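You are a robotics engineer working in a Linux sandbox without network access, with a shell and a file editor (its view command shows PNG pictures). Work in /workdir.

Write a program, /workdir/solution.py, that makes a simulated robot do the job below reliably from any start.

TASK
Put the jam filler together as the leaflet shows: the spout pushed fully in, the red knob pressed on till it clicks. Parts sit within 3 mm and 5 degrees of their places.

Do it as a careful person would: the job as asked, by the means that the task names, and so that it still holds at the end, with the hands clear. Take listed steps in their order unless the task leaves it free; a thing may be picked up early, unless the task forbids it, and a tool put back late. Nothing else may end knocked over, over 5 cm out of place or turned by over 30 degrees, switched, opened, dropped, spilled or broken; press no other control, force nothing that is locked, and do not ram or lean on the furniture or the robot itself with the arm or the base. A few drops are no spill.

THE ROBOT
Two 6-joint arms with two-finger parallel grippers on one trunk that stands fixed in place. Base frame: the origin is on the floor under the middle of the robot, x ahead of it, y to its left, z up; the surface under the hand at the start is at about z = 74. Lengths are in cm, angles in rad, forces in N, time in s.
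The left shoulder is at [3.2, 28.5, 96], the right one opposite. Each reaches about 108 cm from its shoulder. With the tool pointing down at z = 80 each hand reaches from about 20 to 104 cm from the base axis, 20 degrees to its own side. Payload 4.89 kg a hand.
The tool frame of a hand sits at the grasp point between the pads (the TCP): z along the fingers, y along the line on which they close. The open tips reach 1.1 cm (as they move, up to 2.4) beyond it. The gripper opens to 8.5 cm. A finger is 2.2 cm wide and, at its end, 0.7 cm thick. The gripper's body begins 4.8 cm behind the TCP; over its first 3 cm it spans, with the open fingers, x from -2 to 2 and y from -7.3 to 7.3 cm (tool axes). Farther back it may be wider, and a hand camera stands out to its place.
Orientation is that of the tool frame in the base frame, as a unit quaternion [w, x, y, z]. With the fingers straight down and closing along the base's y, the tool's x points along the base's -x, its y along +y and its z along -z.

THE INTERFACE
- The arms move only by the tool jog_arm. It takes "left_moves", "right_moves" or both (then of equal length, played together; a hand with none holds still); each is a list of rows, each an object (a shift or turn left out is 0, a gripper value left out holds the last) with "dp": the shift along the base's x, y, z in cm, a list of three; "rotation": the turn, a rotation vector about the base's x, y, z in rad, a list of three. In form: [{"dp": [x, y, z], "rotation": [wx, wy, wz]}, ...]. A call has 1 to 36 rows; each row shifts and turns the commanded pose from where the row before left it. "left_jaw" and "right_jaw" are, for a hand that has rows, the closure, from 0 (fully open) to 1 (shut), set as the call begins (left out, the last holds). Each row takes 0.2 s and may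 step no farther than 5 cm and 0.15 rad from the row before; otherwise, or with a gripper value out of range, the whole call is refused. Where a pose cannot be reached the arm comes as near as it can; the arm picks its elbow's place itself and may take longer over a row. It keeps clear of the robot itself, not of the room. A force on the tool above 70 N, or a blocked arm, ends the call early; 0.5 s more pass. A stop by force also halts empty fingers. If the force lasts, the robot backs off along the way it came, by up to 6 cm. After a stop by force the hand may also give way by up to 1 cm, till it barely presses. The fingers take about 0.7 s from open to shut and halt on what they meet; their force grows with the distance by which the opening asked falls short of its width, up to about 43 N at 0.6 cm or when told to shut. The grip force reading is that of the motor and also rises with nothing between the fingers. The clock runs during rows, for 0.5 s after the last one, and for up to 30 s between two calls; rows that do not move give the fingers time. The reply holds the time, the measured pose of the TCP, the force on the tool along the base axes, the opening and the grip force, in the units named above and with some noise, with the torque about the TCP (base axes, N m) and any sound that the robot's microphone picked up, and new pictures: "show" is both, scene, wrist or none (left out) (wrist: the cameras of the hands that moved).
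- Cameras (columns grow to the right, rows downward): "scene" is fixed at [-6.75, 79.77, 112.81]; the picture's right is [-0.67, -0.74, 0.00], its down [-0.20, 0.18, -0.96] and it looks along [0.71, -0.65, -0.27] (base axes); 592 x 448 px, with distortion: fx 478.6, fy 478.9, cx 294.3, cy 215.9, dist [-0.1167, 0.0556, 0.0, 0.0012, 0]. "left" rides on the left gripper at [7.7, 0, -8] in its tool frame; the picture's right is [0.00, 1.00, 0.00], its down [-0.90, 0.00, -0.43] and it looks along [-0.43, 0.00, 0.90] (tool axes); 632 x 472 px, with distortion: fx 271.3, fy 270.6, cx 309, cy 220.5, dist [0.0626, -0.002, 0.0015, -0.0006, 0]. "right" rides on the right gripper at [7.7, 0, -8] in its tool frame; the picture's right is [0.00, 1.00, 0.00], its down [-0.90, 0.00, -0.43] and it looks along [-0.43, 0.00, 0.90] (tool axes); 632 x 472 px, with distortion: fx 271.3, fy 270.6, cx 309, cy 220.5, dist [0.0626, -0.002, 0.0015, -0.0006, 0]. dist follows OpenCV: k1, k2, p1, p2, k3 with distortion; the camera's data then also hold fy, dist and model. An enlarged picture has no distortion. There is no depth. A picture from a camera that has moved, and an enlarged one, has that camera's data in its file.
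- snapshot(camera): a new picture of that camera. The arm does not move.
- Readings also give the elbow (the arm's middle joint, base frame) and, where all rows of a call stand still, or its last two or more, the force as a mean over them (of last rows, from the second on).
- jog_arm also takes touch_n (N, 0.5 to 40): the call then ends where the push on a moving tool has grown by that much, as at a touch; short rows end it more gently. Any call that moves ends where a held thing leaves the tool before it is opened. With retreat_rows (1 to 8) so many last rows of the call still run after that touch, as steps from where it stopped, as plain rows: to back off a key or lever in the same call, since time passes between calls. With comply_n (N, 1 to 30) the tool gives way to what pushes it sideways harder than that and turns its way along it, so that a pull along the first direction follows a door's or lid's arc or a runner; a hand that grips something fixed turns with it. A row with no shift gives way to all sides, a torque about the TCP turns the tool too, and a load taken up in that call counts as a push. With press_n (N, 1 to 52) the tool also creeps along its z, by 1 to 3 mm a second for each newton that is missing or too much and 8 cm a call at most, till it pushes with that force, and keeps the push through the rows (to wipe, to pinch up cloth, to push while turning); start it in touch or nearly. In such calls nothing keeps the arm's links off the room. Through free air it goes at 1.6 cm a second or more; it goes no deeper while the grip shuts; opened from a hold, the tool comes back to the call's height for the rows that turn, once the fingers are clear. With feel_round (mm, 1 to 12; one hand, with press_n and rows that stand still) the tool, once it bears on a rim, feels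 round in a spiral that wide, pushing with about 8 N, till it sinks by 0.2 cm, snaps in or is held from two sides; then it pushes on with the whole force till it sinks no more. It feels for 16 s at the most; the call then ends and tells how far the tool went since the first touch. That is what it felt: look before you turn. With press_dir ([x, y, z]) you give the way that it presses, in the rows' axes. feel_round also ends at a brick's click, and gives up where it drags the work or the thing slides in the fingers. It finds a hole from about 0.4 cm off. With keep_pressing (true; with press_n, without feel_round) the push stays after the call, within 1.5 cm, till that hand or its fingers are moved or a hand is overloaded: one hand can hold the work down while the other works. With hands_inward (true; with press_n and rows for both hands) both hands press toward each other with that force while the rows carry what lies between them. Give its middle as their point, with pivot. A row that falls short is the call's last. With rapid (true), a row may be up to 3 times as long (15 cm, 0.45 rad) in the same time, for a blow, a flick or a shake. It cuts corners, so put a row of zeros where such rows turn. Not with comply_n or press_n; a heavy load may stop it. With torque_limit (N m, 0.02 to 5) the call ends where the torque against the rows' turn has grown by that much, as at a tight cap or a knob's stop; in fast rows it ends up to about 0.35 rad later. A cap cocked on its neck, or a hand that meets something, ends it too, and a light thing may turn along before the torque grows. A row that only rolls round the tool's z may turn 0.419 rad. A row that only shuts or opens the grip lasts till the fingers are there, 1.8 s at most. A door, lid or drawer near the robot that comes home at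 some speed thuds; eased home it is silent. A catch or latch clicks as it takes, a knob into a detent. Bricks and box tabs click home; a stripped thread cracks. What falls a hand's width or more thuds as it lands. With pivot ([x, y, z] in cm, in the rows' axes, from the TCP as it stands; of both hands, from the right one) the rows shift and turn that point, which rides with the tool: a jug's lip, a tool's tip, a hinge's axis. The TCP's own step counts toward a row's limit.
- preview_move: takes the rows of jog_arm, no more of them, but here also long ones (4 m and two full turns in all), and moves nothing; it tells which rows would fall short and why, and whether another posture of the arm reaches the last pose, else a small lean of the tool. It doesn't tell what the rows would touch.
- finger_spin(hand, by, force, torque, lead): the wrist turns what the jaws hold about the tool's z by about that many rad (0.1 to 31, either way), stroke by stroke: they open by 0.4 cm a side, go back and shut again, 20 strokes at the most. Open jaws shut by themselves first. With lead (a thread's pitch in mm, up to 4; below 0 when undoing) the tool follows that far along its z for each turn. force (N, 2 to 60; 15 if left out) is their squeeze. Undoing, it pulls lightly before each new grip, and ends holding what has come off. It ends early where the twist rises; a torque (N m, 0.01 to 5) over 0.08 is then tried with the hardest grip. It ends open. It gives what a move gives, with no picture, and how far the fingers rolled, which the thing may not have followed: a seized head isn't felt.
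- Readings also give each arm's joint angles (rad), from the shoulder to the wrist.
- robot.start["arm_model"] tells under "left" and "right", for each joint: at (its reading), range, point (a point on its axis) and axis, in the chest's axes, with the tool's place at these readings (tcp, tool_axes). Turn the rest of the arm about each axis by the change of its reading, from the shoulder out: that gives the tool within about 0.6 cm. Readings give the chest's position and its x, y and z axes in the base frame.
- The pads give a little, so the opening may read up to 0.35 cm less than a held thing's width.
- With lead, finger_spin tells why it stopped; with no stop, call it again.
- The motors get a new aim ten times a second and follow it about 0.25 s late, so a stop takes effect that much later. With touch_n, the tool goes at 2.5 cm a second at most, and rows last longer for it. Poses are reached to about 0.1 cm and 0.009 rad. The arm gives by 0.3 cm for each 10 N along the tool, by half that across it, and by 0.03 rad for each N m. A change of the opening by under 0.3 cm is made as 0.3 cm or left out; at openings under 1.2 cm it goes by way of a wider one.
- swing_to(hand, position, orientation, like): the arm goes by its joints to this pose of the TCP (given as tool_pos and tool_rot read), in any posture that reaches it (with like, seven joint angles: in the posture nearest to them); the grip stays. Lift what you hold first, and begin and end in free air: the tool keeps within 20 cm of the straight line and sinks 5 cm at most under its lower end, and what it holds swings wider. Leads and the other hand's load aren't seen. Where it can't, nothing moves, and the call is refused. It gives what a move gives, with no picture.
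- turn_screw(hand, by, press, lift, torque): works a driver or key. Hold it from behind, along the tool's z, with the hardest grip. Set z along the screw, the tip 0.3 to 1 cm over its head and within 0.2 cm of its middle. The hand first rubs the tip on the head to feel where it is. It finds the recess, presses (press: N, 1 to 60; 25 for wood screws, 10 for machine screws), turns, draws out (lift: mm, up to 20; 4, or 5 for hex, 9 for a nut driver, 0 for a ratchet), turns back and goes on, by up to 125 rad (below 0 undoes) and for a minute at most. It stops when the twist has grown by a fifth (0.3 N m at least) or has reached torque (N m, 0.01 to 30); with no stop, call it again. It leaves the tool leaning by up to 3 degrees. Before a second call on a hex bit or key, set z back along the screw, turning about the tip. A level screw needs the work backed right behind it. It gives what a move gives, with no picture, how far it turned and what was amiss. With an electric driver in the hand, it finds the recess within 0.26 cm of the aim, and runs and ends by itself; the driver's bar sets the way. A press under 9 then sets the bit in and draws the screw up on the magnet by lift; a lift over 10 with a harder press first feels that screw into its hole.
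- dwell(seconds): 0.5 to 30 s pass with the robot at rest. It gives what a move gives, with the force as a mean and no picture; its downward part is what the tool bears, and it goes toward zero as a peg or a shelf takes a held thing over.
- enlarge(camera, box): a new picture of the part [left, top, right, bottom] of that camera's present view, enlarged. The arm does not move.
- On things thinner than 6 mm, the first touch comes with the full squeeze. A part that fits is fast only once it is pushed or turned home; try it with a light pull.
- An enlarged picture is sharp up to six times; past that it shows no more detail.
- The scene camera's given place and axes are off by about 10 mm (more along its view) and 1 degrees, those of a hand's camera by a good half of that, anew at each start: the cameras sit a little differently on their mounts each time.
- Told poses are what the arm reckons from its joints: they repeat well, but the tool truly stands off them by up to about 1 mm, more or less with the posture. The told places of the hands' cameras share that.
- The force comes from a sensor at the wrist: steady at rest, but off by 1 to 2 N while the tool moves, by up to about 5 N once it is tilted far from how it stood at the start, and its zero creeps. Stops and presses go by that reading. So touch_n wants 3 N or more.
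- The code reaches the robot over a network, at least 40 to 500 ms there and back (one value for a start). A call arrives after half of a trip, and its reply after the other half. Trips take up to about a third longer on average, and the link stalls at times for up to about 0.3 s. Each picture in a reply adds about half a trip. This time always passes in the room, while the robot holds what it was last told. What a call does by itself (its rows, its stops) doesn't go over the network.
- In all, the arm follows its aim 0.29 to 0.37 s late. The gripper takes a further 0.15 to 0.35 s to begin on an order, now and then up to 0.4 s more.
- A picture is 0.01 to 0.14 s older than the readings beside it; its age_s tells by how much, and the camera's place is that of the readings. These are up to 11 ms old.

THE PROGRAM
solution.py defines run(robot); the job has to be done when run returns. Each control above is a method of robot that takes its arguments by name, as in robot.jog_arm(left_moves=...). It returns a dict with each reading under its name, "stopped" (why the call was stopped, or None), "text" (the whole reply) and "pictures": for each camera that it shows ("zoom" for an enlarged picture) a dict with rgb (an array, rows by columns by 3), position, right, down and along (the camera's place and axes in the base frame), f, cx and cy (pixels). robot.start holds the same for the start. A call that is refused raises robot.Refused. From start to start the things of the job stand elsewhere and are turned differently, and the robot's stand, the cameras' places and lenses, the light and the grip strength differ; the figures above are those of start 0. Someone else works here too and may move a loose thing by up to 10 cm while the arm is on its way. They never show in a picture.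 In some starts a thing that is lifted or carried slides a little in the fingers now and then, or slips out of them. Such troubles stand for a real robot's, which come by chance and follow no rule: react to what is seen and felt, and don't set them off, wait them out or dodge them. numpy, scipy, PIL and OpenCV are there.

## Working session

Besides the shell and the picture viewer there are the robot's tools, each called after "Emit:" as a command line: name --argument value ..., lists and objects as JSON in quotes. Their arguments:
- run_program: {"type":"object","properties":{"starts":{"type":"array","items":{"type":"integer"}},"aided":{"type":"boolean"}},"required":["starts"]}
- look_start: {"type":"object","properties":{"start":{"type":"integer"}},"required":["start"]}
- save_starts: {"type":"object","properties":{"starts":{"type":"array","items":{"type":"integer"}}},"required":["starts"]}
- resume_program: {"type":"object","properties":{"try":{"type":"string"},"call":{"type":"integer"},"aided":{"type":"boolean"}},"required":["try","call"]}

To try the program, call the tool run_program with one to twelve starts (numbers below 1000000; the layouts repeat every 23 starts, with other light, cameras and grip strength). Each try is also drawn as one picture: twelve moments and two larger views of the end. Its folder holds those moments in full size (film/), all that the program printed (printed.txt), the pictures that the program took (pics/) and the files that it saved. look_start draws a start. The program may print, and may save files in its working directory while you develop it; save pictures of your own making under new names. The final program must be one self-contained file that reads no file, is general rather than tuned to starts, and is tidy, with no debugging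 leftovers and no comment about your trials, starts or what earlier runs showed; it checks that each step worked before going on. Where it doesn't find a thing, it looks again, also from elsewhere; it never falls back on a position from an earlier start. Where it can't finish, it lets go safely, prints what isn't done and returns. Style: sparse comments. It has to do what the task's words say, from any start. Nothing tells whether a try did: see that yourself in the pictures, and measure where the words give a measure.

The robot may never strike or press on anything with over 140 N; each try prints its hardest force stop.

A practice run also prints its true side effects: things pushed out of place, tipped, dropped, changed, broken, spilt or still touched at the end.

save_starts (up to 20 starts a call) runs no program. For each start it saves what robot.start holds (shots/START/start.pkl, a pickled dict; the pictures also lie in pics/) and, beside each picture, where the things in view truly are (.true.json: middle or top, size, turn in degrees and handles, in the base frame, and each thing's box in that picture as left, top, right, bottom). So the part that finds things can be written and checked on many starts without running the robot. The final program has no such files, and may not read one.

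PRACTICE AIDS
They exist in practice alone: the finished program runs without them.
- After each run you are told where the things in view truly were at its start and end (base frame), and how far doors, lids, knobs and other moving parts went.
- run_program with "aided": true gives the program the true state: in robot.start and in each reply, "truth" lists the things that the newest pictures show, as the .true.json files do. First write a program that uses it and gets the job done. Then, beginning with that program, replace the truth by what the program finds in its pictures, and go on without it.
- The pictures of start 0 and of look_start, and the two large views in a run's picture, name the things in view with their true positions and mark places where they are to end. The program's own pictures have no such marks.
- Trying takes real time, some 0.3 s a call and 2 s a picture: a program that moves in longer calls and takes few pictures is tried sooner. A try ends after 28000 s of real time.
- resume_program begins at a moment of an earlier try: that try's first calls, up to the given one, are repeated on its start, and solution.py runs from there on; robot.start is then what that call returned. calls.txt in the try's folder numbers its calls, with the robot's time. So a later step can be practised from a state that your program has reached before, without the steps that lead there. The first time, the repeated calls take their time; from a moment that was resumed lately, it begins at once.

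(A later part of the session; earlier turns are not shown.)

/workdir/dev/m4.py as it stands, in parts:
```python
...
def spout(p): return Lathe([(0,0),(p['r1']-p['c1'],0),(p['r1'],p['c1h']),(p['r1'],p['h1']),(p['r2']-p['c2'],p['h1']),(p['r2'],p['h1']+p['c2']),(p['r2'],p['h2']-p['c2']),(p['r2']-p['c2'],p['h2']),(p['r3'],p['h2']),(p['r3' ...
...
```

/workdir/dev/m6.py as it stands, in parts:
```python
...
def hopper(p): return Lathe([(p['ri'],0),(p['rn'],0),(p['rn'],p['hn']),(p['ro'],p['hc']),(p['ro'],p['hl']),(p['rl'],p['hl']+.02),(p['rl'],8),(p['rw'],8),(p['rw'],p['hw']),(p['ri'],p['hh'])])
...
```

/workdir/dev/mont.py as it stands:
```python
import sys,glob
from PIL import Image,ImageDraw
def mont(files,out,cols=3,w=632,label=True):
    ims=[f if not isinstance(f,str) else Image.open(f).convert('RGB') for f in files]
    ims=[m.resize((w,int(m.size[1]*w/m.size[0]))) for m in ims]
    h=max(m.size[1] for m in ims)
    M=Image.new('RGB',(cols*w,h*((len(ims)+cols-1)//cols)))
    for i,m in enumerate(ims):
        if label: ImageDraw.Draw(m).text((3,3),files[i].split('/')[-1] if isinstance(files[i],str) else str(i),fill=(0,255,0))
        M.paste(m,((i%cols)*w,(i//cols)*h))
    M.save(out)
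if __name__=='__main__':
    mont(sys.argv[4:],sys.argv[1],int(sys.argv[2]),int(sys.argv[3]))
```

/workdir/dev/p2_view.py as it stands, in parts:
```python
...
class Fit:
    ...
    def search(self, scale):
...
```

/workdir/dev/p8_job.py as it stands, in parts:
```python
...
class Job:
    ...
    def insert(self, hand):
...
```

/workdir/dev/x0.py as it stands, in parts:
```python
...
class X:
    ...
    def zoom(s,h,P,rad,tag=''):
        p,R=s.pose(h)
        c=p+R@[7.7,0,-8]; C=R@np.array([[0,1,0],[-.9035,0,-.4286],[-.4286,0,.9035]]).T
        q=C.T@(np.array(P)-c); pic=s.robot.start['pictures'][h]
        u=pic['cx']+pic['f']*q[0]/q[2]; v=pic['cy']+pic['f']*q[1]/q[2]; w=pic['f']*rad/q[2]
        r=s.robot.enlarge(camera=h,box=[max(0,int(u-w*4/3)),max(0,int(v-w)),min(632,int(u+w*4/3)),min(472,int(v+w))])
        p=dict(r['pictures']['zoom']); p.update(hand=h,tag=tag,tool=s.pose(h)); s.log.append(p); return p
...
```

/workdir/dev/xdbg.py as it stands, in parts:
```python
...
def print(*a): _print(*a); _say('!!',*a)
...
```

View /tmp/a.png

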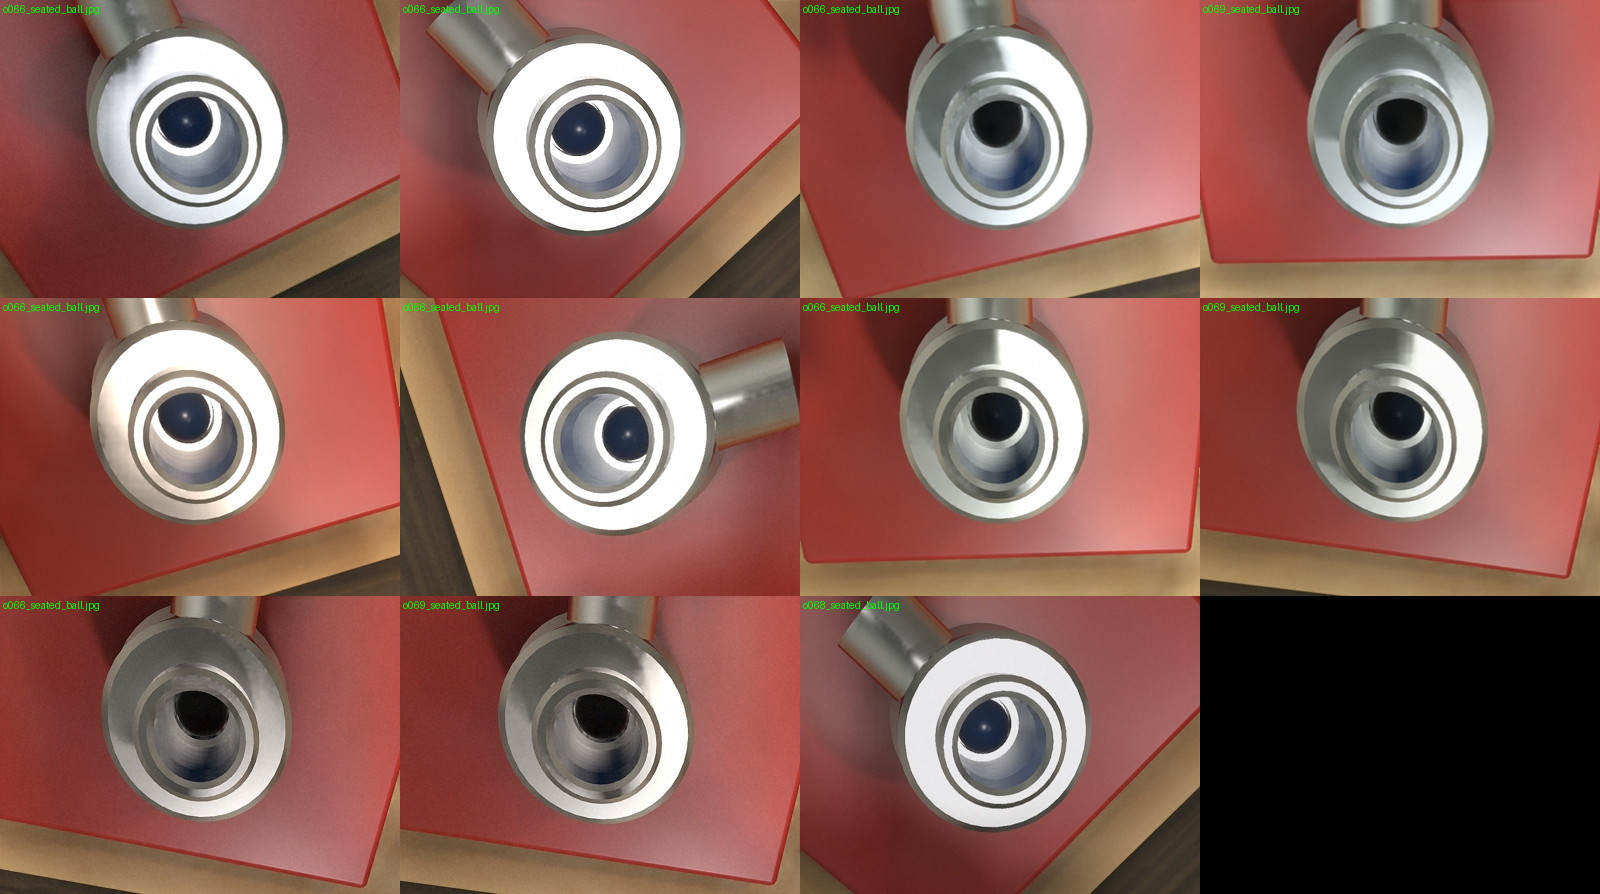

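```bash
cd /workdir; ls runs/021_start116/pics | grep png | head -14 | tr '\n' ' '; ls runs/021_start125/pics | grep png | tail -42 | tr '\n' ' '; python3 dev/mont.py /tmp/a.png 4 400 $(for s in 16 17 18 25 27 30 31 35; do ls runs/021_start1$s/pics/*zoom.png | sed -n 5p; done)
```

```text
000_left.png 000_right.png 000_scene.png 001_zoom.png 002_zoom.png 007_zoom.png 010_zoom.png 012_zoom.png 015_zoom.png 017_zoom.png 020_zoom.png 022_zoom.png 025_zoom.png 030_zoom.png 287_zoom.png 288_zoom.png 299_zoom.png 301_zoom.png 305_zoom.png 307_zoom.png 309_zoom.png 310_zoom.png 313_zoom.png 315_zoom.png 318_zoom.png 324_zoom.png 325_zoom.png 327_zoom.png 328_zoom.png 330_zoom.png 331_zoom.png 341_zoom.png 342_zoom.png 344_zoom.png 346_zoom.png 349_zoom.png 351_zoom.png 352_zoom.png 355_zoom.png 358_zoom.png 362_zoom.png 364_zoom.png 365_zoom.png 368_zoom.png 370_zoom.png 374_zoom.png 377_zoom.png 378_zoom.png 381_zoom.png 383_zoom.png 387_zoom.png 389_zoom.png 390_zoom.png 393_zoom.png 395_zoom.png 400_zoom.png 
```

View /tmp/a.png

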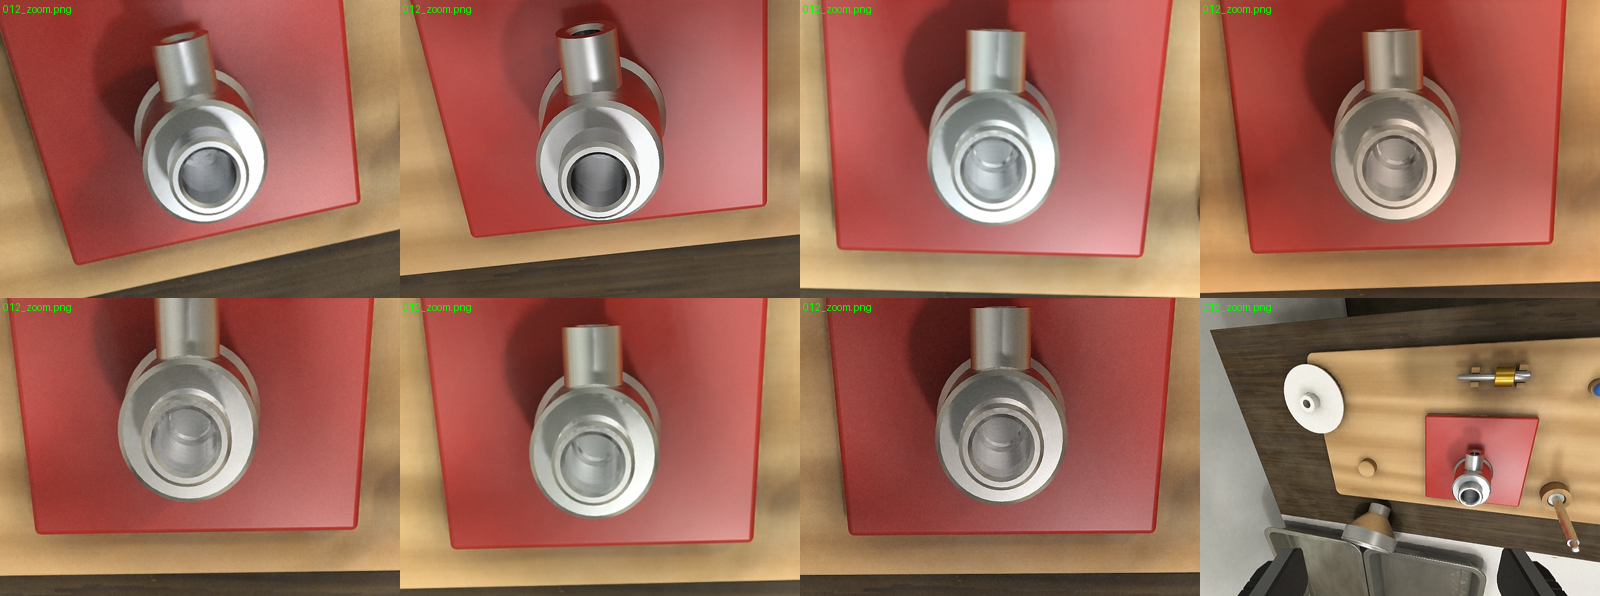

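```bash
cd /workdir; ls runs/021_start125/pics | grep png | sed -n '100,125p' | tr '\n' ' '; sed -n 244,256p runs/021_start125/calls.txt; python3 - <<'E'
import cv2,numpy as np,glob
d='runs/021_start125/'
ims=[cv2.imread(d+n) for n in ['o274_inspect_spout.jpg','o315_inspect_spout.jpg']]
cv2.imwrite('/tmp/a.png',np.vstack(ims))
E
```

```text
299_zoom.png 301_zoom.png 305_zoom.png 307_zoom.png 309_zoom.png 310_zoom.png 313_zoom.png 315_zoom.png 318_zoom.png 324_zoom.png 325_zoom.png 327_zoom.png 328_zoom.png 330_zoom.png 331_zoom.png 341_zoom.png 342_zoom.png 344_zoom.png 346_zoom.png 349_zoom.png 351_zoom.png 352_zoom.png 355_zoom.png 358_zoom.png 362_zoom.png 364_zoom.png 244 574.8 s jog_arm
245 576.8 s jog_arm
246 578.8 s jog_arm
247 583.5 s jog_arm
248 583.7 s enlarge
249 583.9 s enlarge
250 586.3 s jog_arm
251 588.7 s jog_arm
252 590.8 s jog_arm
253 594.9 s jog_arm
254 596.5 s jog_arm
255 598.7 s jog_arm
256 602.0 s jog_arm
```

View /tmp/a.png

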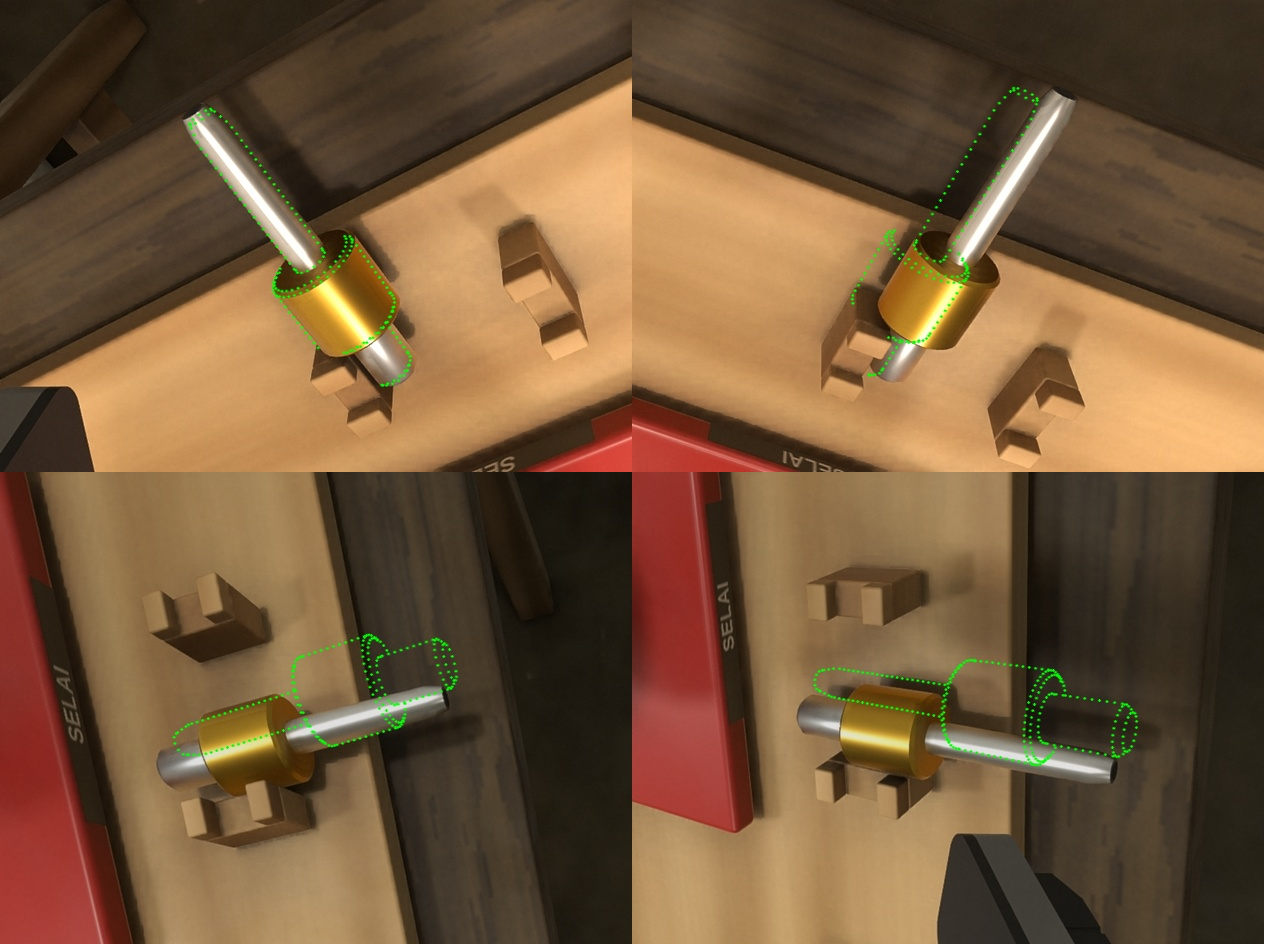

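```bash
cd /workdir; python3 dev/mont.py /tmp/a.png 3 500 runs/021_start125/pics/{307,309,310}_zoom.png; for s in 116 117 127 130 135; do echo == $s; grep -v "watch\|inspect.*True\|picked\|seated.*True\|plan.*th0 sp2" runs/021_start$s/printed.txt | grep -v "miss.*'still': 1}" | sed 's/stopped in row//; s/pace/p/' | cut -c1-150 | sed -n '3,200p' | grep -v "aligned" ; done | head -150
```

```text
== 116
[61 133s 337r] pushed True release 5.7 at [0.04, 0.01, 5.7] F [0.4, 0.0, 0.3]
[71 150s 368r] plan spring:right w2.1 th-10 sp2 p0.1 z[0.1, 0.1, -1.0]
[87 187s 430r] pushed True release 4.1 at [0.02, -0.09, 4.13] F [1.2, -2.6, 0.5]
[97 208s 464r] plan plunger:right w1.2 th-20 sp2 p0.3 z[0.3, 0.1, -0.9]
[113 243s 524r]    miss right [0.03, 0.06, 0.21] [0.001, -0.001, -0.0] 2 {'p': 0.15, 'touch_n': 6, 'still': 3}
[113 243s 524r] pushed True release 0 at [0.04, 0.07, -0.04] F [0.3, -0.2, 2.5]
[115 247s 530r]    miss right [-0.05, 0.03, -0.26] [0.0, 0.0, 0.0] 1 {'p': 1.0, 'touch_n': 8}
[122 258s 553r] plan hopper:right w0.4 th-40 sp2 p0.6 z[0.6, 0.0, -0.8]
[130 275s 577r]    jog right F [2.2, -0.5, -1.5] open 0.0  5 (right hand): the held thing left the tool []
the hopper slipped out of the fingers
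[133 279s 588r] seated hopper False [0.08, 0.04] [-0.17, -0.17, -0.08] 2.3 err[-9.06, 32.62, 8.41] tilt 2/61
[137 287s 607r] inspect hopper False [0.12, 0.04] skew -0.0 [4.9, -20.7, 4.0] [0.12, -0.9, 0.42] err[-4.49, 11.73, 1.46] tilt 65/61 alt 0.06
[141 297s 630r] inspect hopper False [0.25, 0.04] skew -0.02 [-12.7, -23.8, 4.0] [0.05, 0.03, -1.0] err[-22.08, 8.63, 1.54] tilt 177/61 alt 0.08
[153 324s 718r] stock {'spout': ([-13.5, 1.1, 2.0], 90), 'cover': ([-12.2, -24.4, 1.4], 0), 'knob': ([1.5, 20.5, 1.5], 7), 'hopper': ([9.4, -32.5, 2.5
[157 359s 763r] plan hopper:right w4.12 th80 sp2 p1.1 z[0.2, -0.3, -0.9]
[180 415s 879r] pushed True release 0.8 at [0.04, -0.01, 0.78] F [1.9, -6.8, -1.2]
[189 441s 934r] plan cover:right w2.6 th10 sp2 p0.1 z[-0.2, -0.0, -1.0]
[206 486s 1018r]    miss right [-0.0, 0.07, 0.33] [-0.001, -0.001, 0.0] 3 {'p': 0.15, 'touch_n': 6, 'still': 3}
[206 486s 1018r] pushed True release 0 at [-0.0, 0.07, 0.08] F [-0.4, -0.3, 5.0]
[208 491s 1024r]    miss right [-0.03, -0.03, -0.35] [-0.0, 0.0, 0.0] 1 {'p': 1.0, 'touch_n': 8}
[217 516s 1068r] plan knob:left w3.6 th-20 sp2 p0.3 z[0.1, 0.3, -1.0]
[232 553s 1134r]    jog left F [-1.0, -0.9, 1.5] open 3.46  18 (left hand): touch []
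[232 553s 1134r] pushed True release 0.15 at [0.03, -0.01, 0.17] F [-1.0, -0.9, 1.5]
[242 579s 1174r]    jog right F [0.9, 0.5, 16.2] open 0.0  ['heard: snap']
[242 579s 1174r]    miss right [0.0, 0.01, 0.88] [0.003, -0.006, -0.002] 1 {'p': 0.1, 'touch_n': 20, 'still': 2}
[243 580s 1178r]    miss right [-0.01, 0.05, -1.02] [-0.0, 0.002, -0.002] 1 {'p': 1.0}
[243 580s 1178r] pressed True
[250 593s 1204r] plan spout:right w2.3 th60 sp2 p0.9 z[-0.0, 0.5, -0.9]
[265 623s 1256r]    jog right F [1.8, 0.1, -1.3] open 2.28  11 (right hand): touch []
[266 630s 1283r]    jog right F [2.2, 0.5, -1.0] open 2.28  3 (right hand): it sank and bears again, or is held from two sides []
[266 630s 1283r] pushed True release 0 at [0.05, 0.03, -0.06] F [2.2, 0.5, -1.0]
[272 641s 1301r] end
 
 
 
 
 
 
 
 
 
 
 
 
 
 
 
 
 
 
 
 
 
 
 
 
 
 
 
 
 
 
 
 
 
 
 
 
 
 
 
 
 
 
 
 
 
 
 
 
 
 
 
 
 
 
 
 
 
 
 
 
 
 
 
 
 
 
 
 
 
 
 
 
 
 
 
 
 
 
 
 
 
 
 
 
 
 
 
 
 
 
 
 
 
 
 
 
 
 
 
 
 
 
 
 
 
 
 
 
 
 
 
 
 
 
 
 
 
```

View /tmp/a.png

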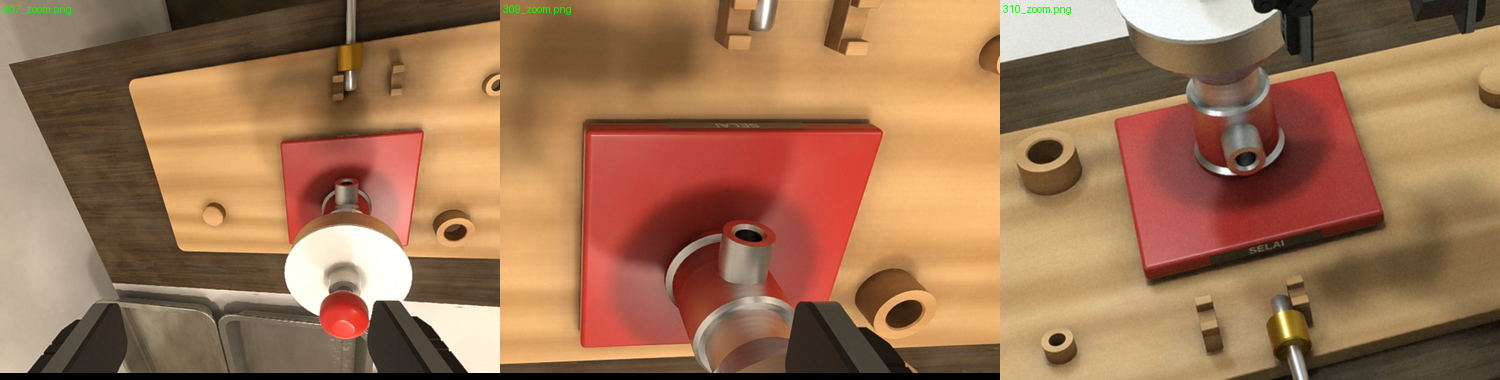

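```bash
cd /workdir; cat > dev/lg.py <<'E'
import sys,re,os,glob
# lg.py rundir... : only the unusual lines
for d in sys.argv[1:]:
    f=d+'/dbg.txt' if os.path.exists(d+'/dbg.txt') else d+'/printed.txt'
    print('==',d.split('/')[-1]); out=[]
    for l in open(f):
        l=l.rstrip()
        if not l.strip(): continue
        nums=lambda key:[float(x) for x in re.search(key+r' ?\[([^\]]*)\]',l).group(1).split(',') if x.strip()]
        big=lambda key,t: key+'[' in l.replace(key+' [',key+'[') and max(map(abs,nums(key)))>t
        if 'watch' in l or ' scene' in l: continue
        if ' stock' in l: l=l[:l.index('stock')+5]+' '+','.join(re.findall(r"'(\w+)'",l))
        elif 'inspect' in l and 'True' in l:
            if min(nums('True'))>(.17 if 'spring' in l else .4) and not big('err',.35): continue
        elif 'seated' in l and 'True' in l: continue
        elif 'plan' in l:
            if re.search(r'p0\.[0-3]|hopper.*th-40|spout.*th60',l): continue
        elif 'picked' in l:
            if float(l.split('picked')[1].split()[0])>.22 and not big('moved',.35): continue
        elif 'aligned' in l:
            if min(nums('aligned \w+'))>(.17 if 'spring' in l else .35) and not big('err',.25) and not big('dhold',.35) and not big('off',.13): continue
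        elif 'pushed True' in l or 'pressed True' in l: continue
        elif ' miss ' in l:
            if 'touch_n' in l or not big(r'miss \w+'.replace(r'\w+','left' if 'left' in l else 'right'),.25): continue
        elif ' jog ' in l and ('snap' in l or re.search(r'row (1[5-9]|[23]\d).*touch',l)): continue
        print(l.replace('stopped in ','').replace(', ',',')[:170])
E
python3 -W ignore dev/lg.py runs/021_start{117,127,130,135}; cat runs/021_start125/pics/310_zoom.json | head -c 600; ls runs/021_start125/pics | grep png | sed -n '92,100p' | tr '\n' ' '
```

```text
== 021_start117
[38 63s 249r] stock ball,plunger,spout,cover,knob,hopper,spring
[79 193s 427r] picked 0.2 moved [-0.1,-0.23,0.01] open 2.04 29.2
[86 206s 461r] aligned spring [0.31,0.14] dhold [-0.13,-0.02,-0.02] 2.6 err[0.25,0.09,-0.09] tilt 1/2 off [-0.0,-0.03,-0.04] z [0.0,0.0,-1.0]
[122 293s 599r] plan hopper:right w4.12 th80 sp2 p1.5 z[0.2,-0.4,-0.9]
[207 514s 994r]    miss right [-0.02,-0.01,-1.07] [-0.006,-0.001,-0.002] 1 {'pace': 1.0}
[237 585s 1111r] end
== 021_start127
[38 58s 244r] stock ball,plunger,spout,cover,knob,hopper,spring
[79 181s 416r] picked 0.21 moved [-0.01,-0.06,-0.02] open 2.0 23.6
[122 274s 587r] plan hopper:right w4.12 th80 sp2 p1.5 z[0.3,0.4,-0.9]
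the hopper can't be made out in the fingers
[135 322s 678r]    miss right [-0.09,0.08,0.32] [0.004,0.008,-0.003] 33 {'pace': 3.0,'still': 1}
[136 325s 683r]    jog right F [-0.6,0.1,-1.5] open 4.05 row 11 (right hand): touch []
[138 328s 689r] set down
[141 330s 699r] seated hopper False [0.06,0.12] [-0.07,-0.06,-0.15] 10.6 err[10.28,11.68,6.98] tilt 11/61
[145 340s 737r] plan hopper:right w0.4 th40 sp2 p0.6 z[0.4,0.0,-0.9]
[203 480s 994r] inspect knob True [0.51,0.38] skew -0.04 [-1.1,30.5,0.5] [0.0,0.07,1.0] err[0.05,0.07,-0.07] tilt 4/137 alt 0.32
[203 480s 998r] plan knob:left w3.6 th-40 sp2 p0.6 z[-0.0,0.6,-0.8]
the knob is not where it was
[210 502s 1023r] seated knob False [0.2,0.01] [-0.87,-0.83,0.93] 11.0 err[0.28,-31.3,20.11] tilt 11/137
[215 518s 1048r] inspect knob True [0.4,0.38] skew 0.03 [-1.1,30.5,0.4] [-0.02,0.12,0.99] err[0.04,0.05,-0.14] tilt 7/137 alt 0.32
[215 518s 1051r] plan knob:left w3.6 th-40 sp2 p0.6 z[-0.1,0.5,-0.8]
the knob is not where it was
[222 538s 1077r] seated knob False [0.14,0.02] [-1.0,-0.84,1.09] 2.8 err[0.15,-31.3,20.28] tilt 3/137
[227 555s 1128r] plan knob:right w3.6 th150 sp2 p2.5 z[0.2,0.3,-0.9]
[238 616s 1199r] set down
[242 622s 1215r] plan knob:right w3.6 th-40 sp2 p0.6 z[0.4,-0.6,-0.7]
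[296 735s 1418r] end
== 021_start130
[38 74s 292r] stock ball,plunger,spout,cover,knob,hopper,spring
[66 168s 428r] seated ball False err[0.05,0.02,-0.05] tilt 0/5
the ball does not sit in its place
[75 197s 499r] plan spring:right w2.1 th75 sp2 p1.1 z[0.0,0.4,-0.9]
[82 233s 539r] picked 0.17 moved [-0.11,0.04,-0.02] open 2.0 31.2
[91 257s 592r]    jog right F [-3.5,1.2,4.2] open 2.0 row 10 (right hand): touch []
[92 276s 641r] pushed False release 3.7 at [-0.1,-0.17,4.02] F [2.2,3.4,9.0]
[98 306s 717r] pushed False release 3.7 at [0.08,0.24,3.97] F [-10.2,-8.5,9.3]
[99 309s 723r]    miss right [0.12,0.41,-0.16] [0.009,-0.009,-0.008] 1 {'pace': 0.5,'still': 2}
[139 415s 915r] plan hopper:right w4.12 th80 sp2 p1.1 z[-0.0,-0.3,-0.9]
[220 620s 1278r]    miss right [0.04,-0.01,-0.64] [-0.0,0.004,-0.0] 1 {'pace': 0.6,'still': 1}
[222 626s 1296r]    miss right [-0.05,-0.07,-1.52] [-0.004,-0.0,-0.0] 1 {'pace': 1.0}
[250 689s 1406r] end
== 021_start135
[40 62s 250r] stock ball,plunger,spout,cover,knob,hopper,spring
[81 183s 419r] picked 0.2 moved [0.15,-0.02,-0.0] open 2.05 36.7
[124 276s 577r] plan hopper:right w0.4 th-50 sp2 p0.7 z[0.2,0.1,-1.0]
the knob is not where it was
[188 421s 859r] seated knob False [0.14,0.09] [-0.6,-0.51,0.35] 1.4 err[-4.76,-19.58,18.59] tilt 1/0
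[192 435s 877r] inspect knob False [0.02,0.07] skew 0.02 [1.0,23.3,0.9] [-0.11,0.05,0.99] err[-3.17,4.27,-0.57] tilt 7/0 alt 0.0
[203 454s 925r] stock spout,knob
[234 548s 1066r]    miss right [0.05,-0.01,-1.14] [-0.001,0.001,0.008] 1 {'pace': 1.0}
[264 615s 1179r] end
{"position": [0.14, -2.75, 149.79], "right": [-0.3007, -0.9537, 0.0], "down": [-0.6781, 0.2138, -0.7032], "along": [0.6706, -0.2114, -0.711], "f": 1891.3, "cx": 640.2, "cy": 167.4, "age_s": 0.033}262_zoom.png 270_zoom.png 271_zoom.png 274_zoom.png 276_zoom.png 280_zoom.png 287_zoom.png 288_zoom.png 299_zoom.png 
```

```bash
cd /workdir; ls runs/021_start127/ | grep "o1[23]"; grep -B6 -A1 "can't be made" runs/021_start127/printed.txt | cut -c1-170;  python3 - <<'E'
import json,glob,re
for s in (127,130):
    print([p[-12:-9] for p in sorted(glob.glob(f'runs/021_start{s}/pics/*zoom.png'))][28:62])
E
python3 dev/mont.py /tmp/a.png 2 600 runs/021_start125/pics/{270,271}_zoom.png; sed -n '/plan spring/,/seated spring/p' runs/021_start130/printed.txt | cut -c1-170
```

```text
o122_inspect_hopper.jpg
o130_pick_hopper.jpg
[121 274s 579r]    miss right [0.16, -0.04, -0.01] [-0.005, -0.0, 0.0] 14 {'pace': 4.2, 'still': 1}
[122 274s 581r] inspect hopper True [0.7, 0.58] skew 0.1 [14.4, -17.8, 2.6] [0.87, 0.1, 0.49] err[0.01, 0.02, 0.08] tilt 61/61 alt 0.0
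[122 274s 587r] plan hopper:right w4.12 th80 sp2 p1.5 z[0.3, 0.4, -0.9]
[130 299s 623r] picked 0.56 moved [0.03, -0.07, -0.06] open 4.05 22.3
[131 306s 639r]    miss right [0.13, 0.03, -0.05] [0.0, -0.007, 0.003] 30 {'pace': 3.0, 'still': 1}
[133 306s 644r]   watch [(0.52, 231, [-0.02, -0.03, -0.02]), (0.0, 0, [0.0, 0.0, 0.0])]
the hopper can't be made out in the fingers
[135 322s 678r]    miss right [-0.09, 0.08, 0.32] [0.004, 0.008, -0.003] 33 {'pace': 3.0, 'still': 1}
['082', '086', '089', '094', '101', '102', '105', '106', '113', '114', '118', '120', '125', '132', '133', '135', '136', '143', '144', '147', '149', '154', '161', '162', '170', '171', '173', '175', '179', '185', '186', '189', '190', '193']
['083', '086', '087', '091', '095', '099', '108', '109', '111', '112', '119', '120', '126', '127', '134', '135', '139', '142', '147', '154', '155', '157', '158', '165', '166', '168', '170', '173', '180', '181', '183', '184', '188', '189']
[75 197s 499r] plan spring:right w2.1 th75 sp2 p1.1 z[0.0, 0.4, -0.9]
[77 223s 524r]    miss right [0.03, 0.14, -0.1] [-0.001, 0.003, -0.003] 32 {'pace': 4.2, 'still': 1}
[82 233s 539r] picked 0.17 moved [-0.11, 0.04, -0.02] open 2.0 31.2
[84 243s 559r]    miss right [0.09, 0.14, 0.09] [0.004, 0.003, -0.002] 38 {'pace': 3.0, 'still': 1}
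[86 243s 564r]   watch [(0.71, 188, [-0.04, -0.02, -0.0]), (0.69, 384, [0.0, 0.0, -0.0])]
[89 249s 579r]   watch [(0.56, 134, [-0.03, -0.0, 0.0]), (0.71, 384, [0.0, 0.0, -0.0])]
[90 254s 586r] aligned spring [0.24, 0.21] dhold [-0.05, -0.06, -0.0] 2.8 err[0.09, -0.06, -0.15] tilt 2/177 off [0.02, 0.01, -0.01] z [-0.3, 0.9, -0.3]
[91 257s 592r]    jog right F [-3.5, 1.2, 4.2] open 2.0 stopped in row 10 (right hand): touch []
[92 276s 641r] pushed False release 3.7 at [-0.1, -0.17, 4.02] F [2.2, 3.4, 9.0]
[93 279s 647r]    miss right [-0.19, 0.0, -0.17] [-0.005, -0.001, 0.007] 1 {'pace': 0.5, 'still': 2}
[95 279s 652r]   watch [(0.55, 144, [-0.05, -0.02, -0.0]), (0.7, 384, [-0.01, -0.01, 0.0])]
[96 284s 659r] aligned spring [0.24, 0.29] dhold [-0.01, 0.06, 0.02] 0.3 err[-0.1, -0.06, 0.16] tilt 0/177 off [0.01, -0.01, -0.01] z [-0.3, 0.9, -0.3]
[97 288s 669r]    jog right F [-3.1, 2.6, 5.8] open 2.0 stopped in row 17 (right hand): touch []
[98 306s 717r] pushed False release 3.7 at [0.08, 0.24, 3.97] F [-10.2, -8.5, 9.3]
[99 309s 723r]    miss right [0.12, 0.41, -0.16] [0.009, -0.009, -0.008] 1 {'pace': 0.5, 'still': 2}
[101 309s 728r]   watch [(0.63, 145, [0.03, 0.17, 0.08]), (0.69, 385, [0.13, 0.1, -0.04])]
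[102 314s 737r] aligned spring [0.21, 0.3] dhold [-0.09, -0.08, -0.14] 1.3 err[0.14, -0.06, 0.15] tilt 2/177 off [0.03, 0.06, 0.02] z [-0.3, 0.9, -0.3]
[103 319s 746r] pushed True release 4.1 at [0.0, -0.04, 4.13] F [-3.0, 1.9, 3.6]
[106 328s 757r]    miss right [0.08, 0.12, -0.05] [-0.0, 0.003, 0.001] 18 {'pace': 4.2, 'still': 1}
[108 328s 762r]   watch [(0.72, 288, [0.02, 0.21, 0.0]), (0.71, 385, [0.13, 0.1, -0.04])]
[108 328s 762r] seated spring True err[0.05, -0.18, -0.05] tilt 0/180
```

View /tmp/a.png

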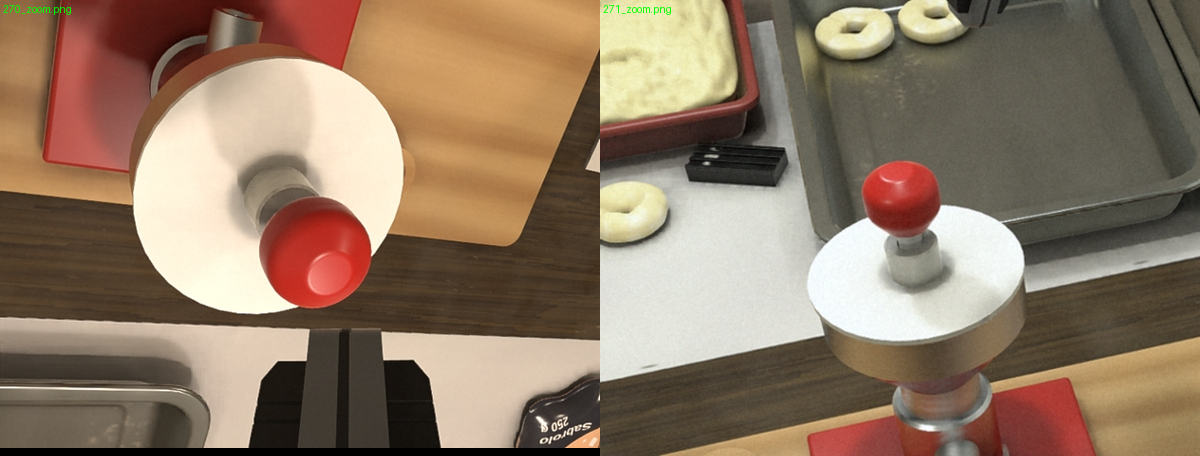

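```bash
cd /workdir; python3 - <<'E'
import sys; sys.path.insert(0,'dev')
from mont import mont
from PIL import Image
o=Image.open('runs/021_start130/o096_align_spring.jpg')
mont(['runs/021_start125/pics/287_zoom.png','runs/021_start125/pics/288_zoom.png','runs/021_start127/pics/161_zoom.png','runs/021_start127/pics/162_zoom.png',o.crop((0,0,632,472)),o.crop((632,0,1264,472))],'/tmp/a.png',2,560)
E
```

```text
(no output)
```

View /tmp/a.png

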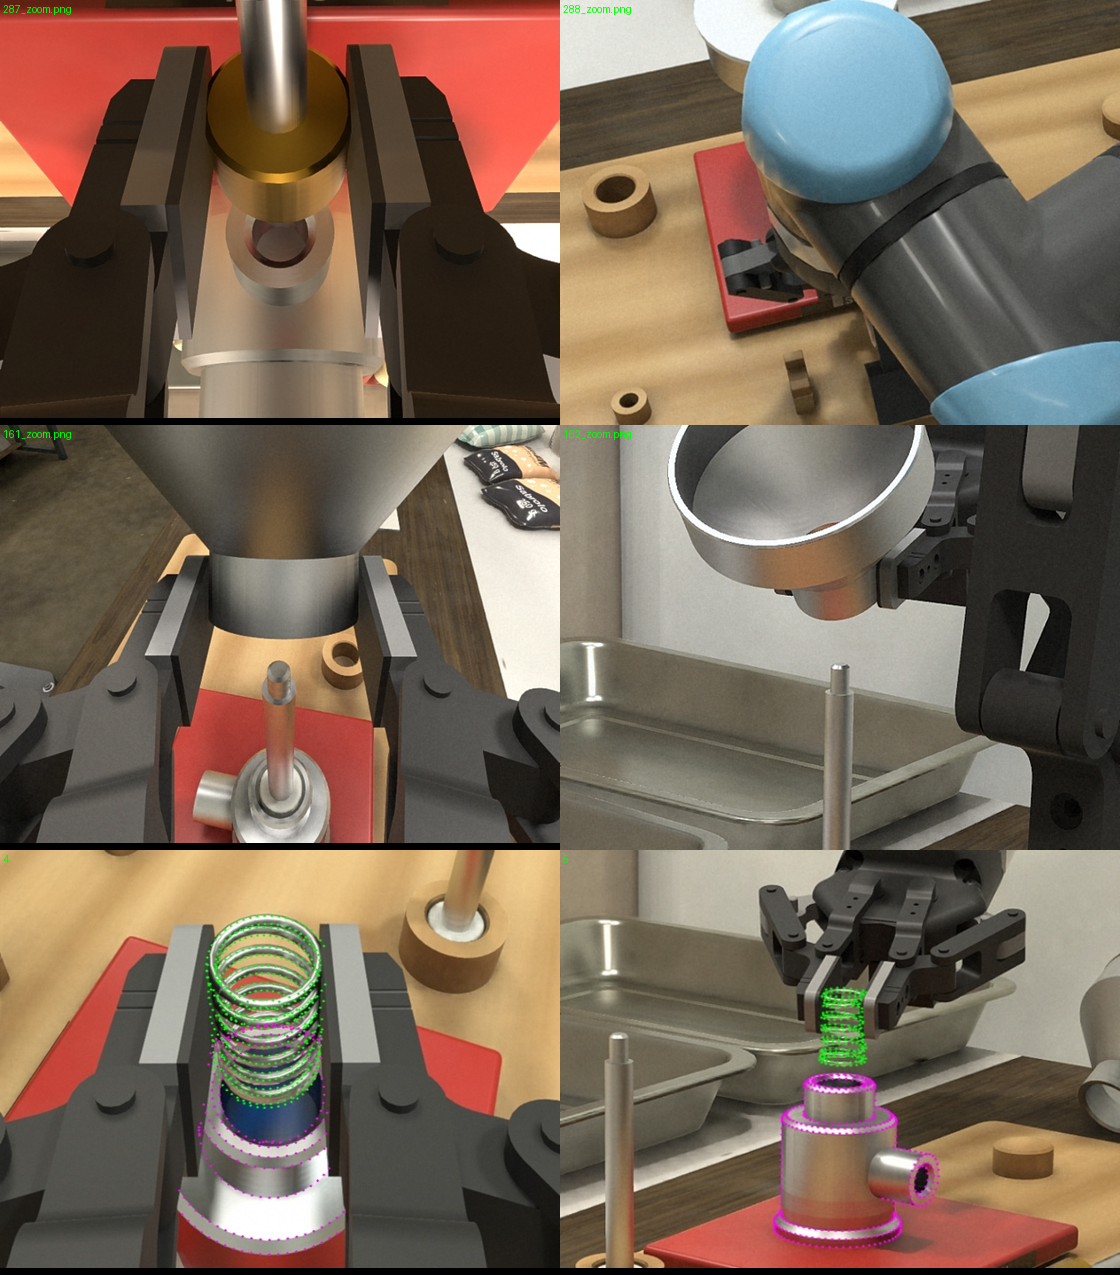

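```bash
cd /workdir; cat > dev/sc.py <<'E'
import sys,re,os,glob,collections,numpy as np
D=collections.defaultdict(list)
for d in sys.argv[1:]:
    f=d+'/dbg.txt' if os.path.exists(d+'/dbg.txt') else d+'/printed.txt'
    cur=None
    for l in open(f):
        m=re.search(r'plan (\w+)',l)
        if m: cur=m.group(1)
        m=re.search(r'(inspect|seated) (\w+) (True|False) \[([^\]]+)\].*err\[([^\]]+)\]',l) or re.search(r'(aligned) (\w+)() \[([^\]]+)\].*err\[([^\]]+)\]',l)
        if m:
            s=np.mean(eval('['+m.group(4)+']')); e=np.linalg.norm(eval('['+m.group(5)+']'))
            t=re.search(r'tilt (\d+)/(\d+)',l); ok=e<.45 and (m.group(2) in('ball','spring') or abs(int(t.group(1))-int(t.group(2)))<15)
            D[m.group(2),m.group(1),ok].append(s)
        m=re.search(r'picked ([\d.]+)',l)
        if m: D[cur,'picked',True].append(float(m.group(1)))
for n in sorted({k[0] for k in D}):
    print(n,' | '.join(f"{w} {min(D[n,w,True]):.2f}/{np.median(D[n,w,True]):.2f}"+(f" bad<{max(D[n,w,False]):.2f}" if D[n,w,False] else '') for w in('inspect','picked','aligned','seated') if D[n,w,True]))
E
python3 dev/sc.py runs/019* runs/021*
```

```text
ball inspect 0.69/0.72 bad<0.33 | picked 0.68/0.80 | aligned 0.41/0.56 bad<0.57
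cover inspect 0.69/0.78 | picked 0.77/0.78 | aligned 0.56/0.67 | seated 0.69/0.77
hopper inspect 0.52/0.63 bad<0.14 | picked 0.46/0.56 | aligned 0.43/0.60 | seated 0.49/0.66 bad<0.09
knob inspect 0.42/0.61 bad<0.45 | picked 0.30/0.53 | aligned 0.35/0.64 | seated 0.77/0.83 bad<0.12
plunger inspect 0.64/0.71 | picked 0.54/0.68 | aligned 0.52/0.60 | seated 0.61/0.67
spout inspect 0.47/0.53 bad<0.28 | picked 0.24/0.56 | aligned 0.45/0.52 | seated 0.48/0.52 bad<0.15
spring inspect 0.20/0.26 bad<0.01 | picked 0.17/0.21 | aligned 0.22/0.24 bad<0.23
```

```bash
cd /workdir; grep -h -B1 "aligned ball" runs/021_start131/printed.txt runs/021_start118/printed.txt | cut -c1-200; grep -h "aligned" runs/021*/printed.txt | awk '{print}' | grep "spring\|ball" | cut -c1-150;  for s in runs/021*; do python3 -c "
import json;d=json.load(open('$s/pics/000_scene.json'));print('$s'[-3:],d['position'],d['along'],d['f'])"; done; for i in $(seq 0 39); do python3 -c "
import json,glob;d=json.load(open(glob.glob('shots/$i/pics/*scene.json')[0]));print($i,[round(x) for x in d['position']],end='; ')"; done
```

```text
[59 142s 327r]   watch [(0.74, 211, [0.01, -0.03, -0.0]), (0.0, 0, [0.0, 0.0, 0.0])]
[60 145s 331r] aligned ball [0.57] dhold [-0.15, 0.06, 0.24] 0.0 err[0.34, 0.07, -0.35] tilt 0/0 off [-0.03, -0.05, -0.02] z [0.0, -0.0, -1.0]
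--
[59 159s 380r]   watch [(0.66, 214, [0.09, 0.02, 0.07]), (0.73, 344, [-0.0, -0.0, 0.0])]
[60 163s 385r] aligned ball [0.52, 0.56] dhold [0.1, 0.06, -0.04] 0.0 err[-0.09, 0.01, -0.01] tilt 0/0 off [0.01, 0.03, -0.01] z [0.0, -0.0, -1.0]
[60 130s 330r] aligned ball [0.47, 0.82] dhold [0.03, -0.06, -0.08] 0.0 err[0.02, -0.11, 0.19] tilt 0/1 off [0.03, -0.01, -0.01] z [-0.0, 0.0, -1.0]
[86 183s 422r] aligned spring [0.16, 0.42] dhold [-0.11, -0.2, -0.26] 3.6 err[-0.15, -0.2, -0.09] tilt 1/4 off [0.08, 0.0, 0.03] z [0.1, 0.1, -1.0]
[60 144s 354r] aligned ball [0.58] dhold [0.02, 0.01, -0.12] 0.0 err[-0.01, -0.01, -0.05] tilt 0/0 off [0.02, 0.02, 0.03] z [0.0, 0.0, -1.0]
[86 206s 461r] aligned spring [0.31, 0.14] dhold [-0.13, -0.02, -0.02] 2.6 err[0.25, 0.09, -0.09] tilt 1/2 off [-0.0, -0.03, -0.04] z [0.0, 0.0, -1.0]
[60 163s 385r] aligned ball [0.52, 0.56] dhold [0.1, 0.06, -0.04] 0.0 err[-0.09, 0.01, -0.01] tilt 0/0 off [0.01, 0.03, -0.01] z [0.0, -0.0, -1.0]
[60 136s 351r] aligned ball [0.51, 0.3] dhold [-0.07, 0.03, 0.01] 0.0 err[0.11, 0.11, -0.15] tilt 0/0 off [0.02, 0.01, -0.01] z [-0.0, 0.0, -1.0]
[111 258s 582r] aligned spring [0.26, 0.12] dhold [0.01, 0.01, 0.05] 2.7 err[0.18, -0.07, -0.49] tilt 1/2 off [0.05, -0.01, -0.04] z [0.0, -0.0, -1.0]
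[60 132s 346r] aligned ball [0.47, 0.67] dhold [-0.01, 0.06, -0.02] 0.0 err[-0.05, 0.1, 0.03] tilt 0/0 off [0.05, -0.01, -0.0] z [0.0, 0.0, -1.0]
[86 196s 457r] aligned spring [0.25, 0.22] dhold [-0.09, 0.03, -0.35] 1.7 err[0.09, 0.04, -0.07] tilt 0/2 off [0.04, -0.0, -0.0] z [0.2, 0.0, -1.0]
[60 158s 410r] aligned ball [0.38, 0.81] dhold [-0.02, -0.0, -0.15] 0.0 err[0.14, 0.03, 0.03] tilt 0/0 off [0.0, -0.04, 0.01] z [0.0, 0.0, -1.0]
[90 254s 586r] aligned spring [0.24, 0.21] dhold [-0.05, -0.06, -0.0] 2.8 err[0.09, -0.06, -0.15] tilt 2/177 off [0.02, 0.01, -0.01] z [-0.3, 0.9, -0.
[96 284s 659r] aligned spring [0.24, 0.29] dhold [-0.01, 0.06, 0.02] 0.3 err[-0.1, -0.06, 0.16] tilt 0/177 off [0.01, -0.01, -0.01] z [-0.3, 0.9, -0.3
[102 314s 737r] aligned spring [0.21, 0.3] dhold [-0.09, -0.08, -0.14] 1.3 err[0.14, -0.06, 0.15] tilt 2/177 off [0.03, 0.06, 0.02] z [-0.3, 0.9, -0.3
[60 145s 331r] aligned ball [0.57] dhold [-0.15, 0.06, 0.24] 0.0 err[0.34, 0.07, -0.35] tilt 0/0 off [-0.03, -0.05, -0.02] z [0.0, -0.0, -1.0]
[62 135s 348r] aligned ball [0.55, 0.55] dhold [0.17, 0.02, -0.04] 0.0 err[-0.09, 0.02, -0.02] tilt 0/0 off [-0.03, -0.02, -0.01] z [-0.0, -0.0, -1.0]
[88 195s 449r] aligned spring [0.25, 0.22] dhold [0.07, 0.01, -0.02] 1.2 err[-0.07, 0.01, 0.05] tilt 1/1 off [0.02, -0.01, -0.04] z [0.0, 0.0, -1.0]
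116 [36.8, 69.36, 158.59] [0.4482, -0.5009, -0.7404] 451.3
117 [9.84, 119.8, 123.82] [0.4521, -0.8428, -0.2921] 545.6
118 [9.68, 72.13, 130.61] [0.5622, -0.6885, -0.4581] 497.6
125 [0.14, -2.75, 149.79] [0.6706, -0.2116, -0.711] 319.5
127 [17.57, 76.35, 124.64] [0.5243, -0.7301, -0.4382] 476.4
130 [11.98, 84.14, 114.79] [0.57, -0.7754, -0.2718] 497.9
131 [6.26, 63.25, 142.82] [0.6258, -0.4868, -0.6095] 500.6
135 [-11.09, 98.84, 130.38] [0.665, -0.6655, -0.339] 545.6
0 [-7, 80, 113]; 1 [3, 99, 157]; 2 [30, 79, 145]; 3 [-11, 56, 122]; 4 [125, 103, 121]; 5 [6, 80, 125]; 6 [1, -1, 150]; 7 [13, 126, 133]; 8 [18, 89, 133]; 9 [14, 77, 152]; 10 [116, 77, 156]; 11 [-1, 66, 121]; 12 [0, -3, 150]; 13 [124, 44, 170]; 14 [1, -2, 150]; 15 [15, 108, 161]; 16 [27, 73, 150]; 17 [5, 83, 123]; 18 [35, 87, 142]; 19 [26, 82, 149]; 20 [38, 91, 126]; 21 [4, 70, 149]; 22 [26, 94, 108]; 23 [8, 73, 150]; 24 [20, 76, 192]; 25 [19, 73, 140]; 26 [5, 60, 144]; 27 [134, 118, 156]; 28 [40, 96, 131]; 29 [1, -1, 150]; 30 [-15, 107, 133]; 31 [-1, 115, 147]; 32 [30, 104, 116]; 33 [115, 95, 126]; 34 [23, 68, 149]; 35 [1, -2, 150]; 36 [127, 118, 134]; 37 [122, 90, 109]; 38 [14, 108, 159]; 39 [25, 73, 149]; 
```

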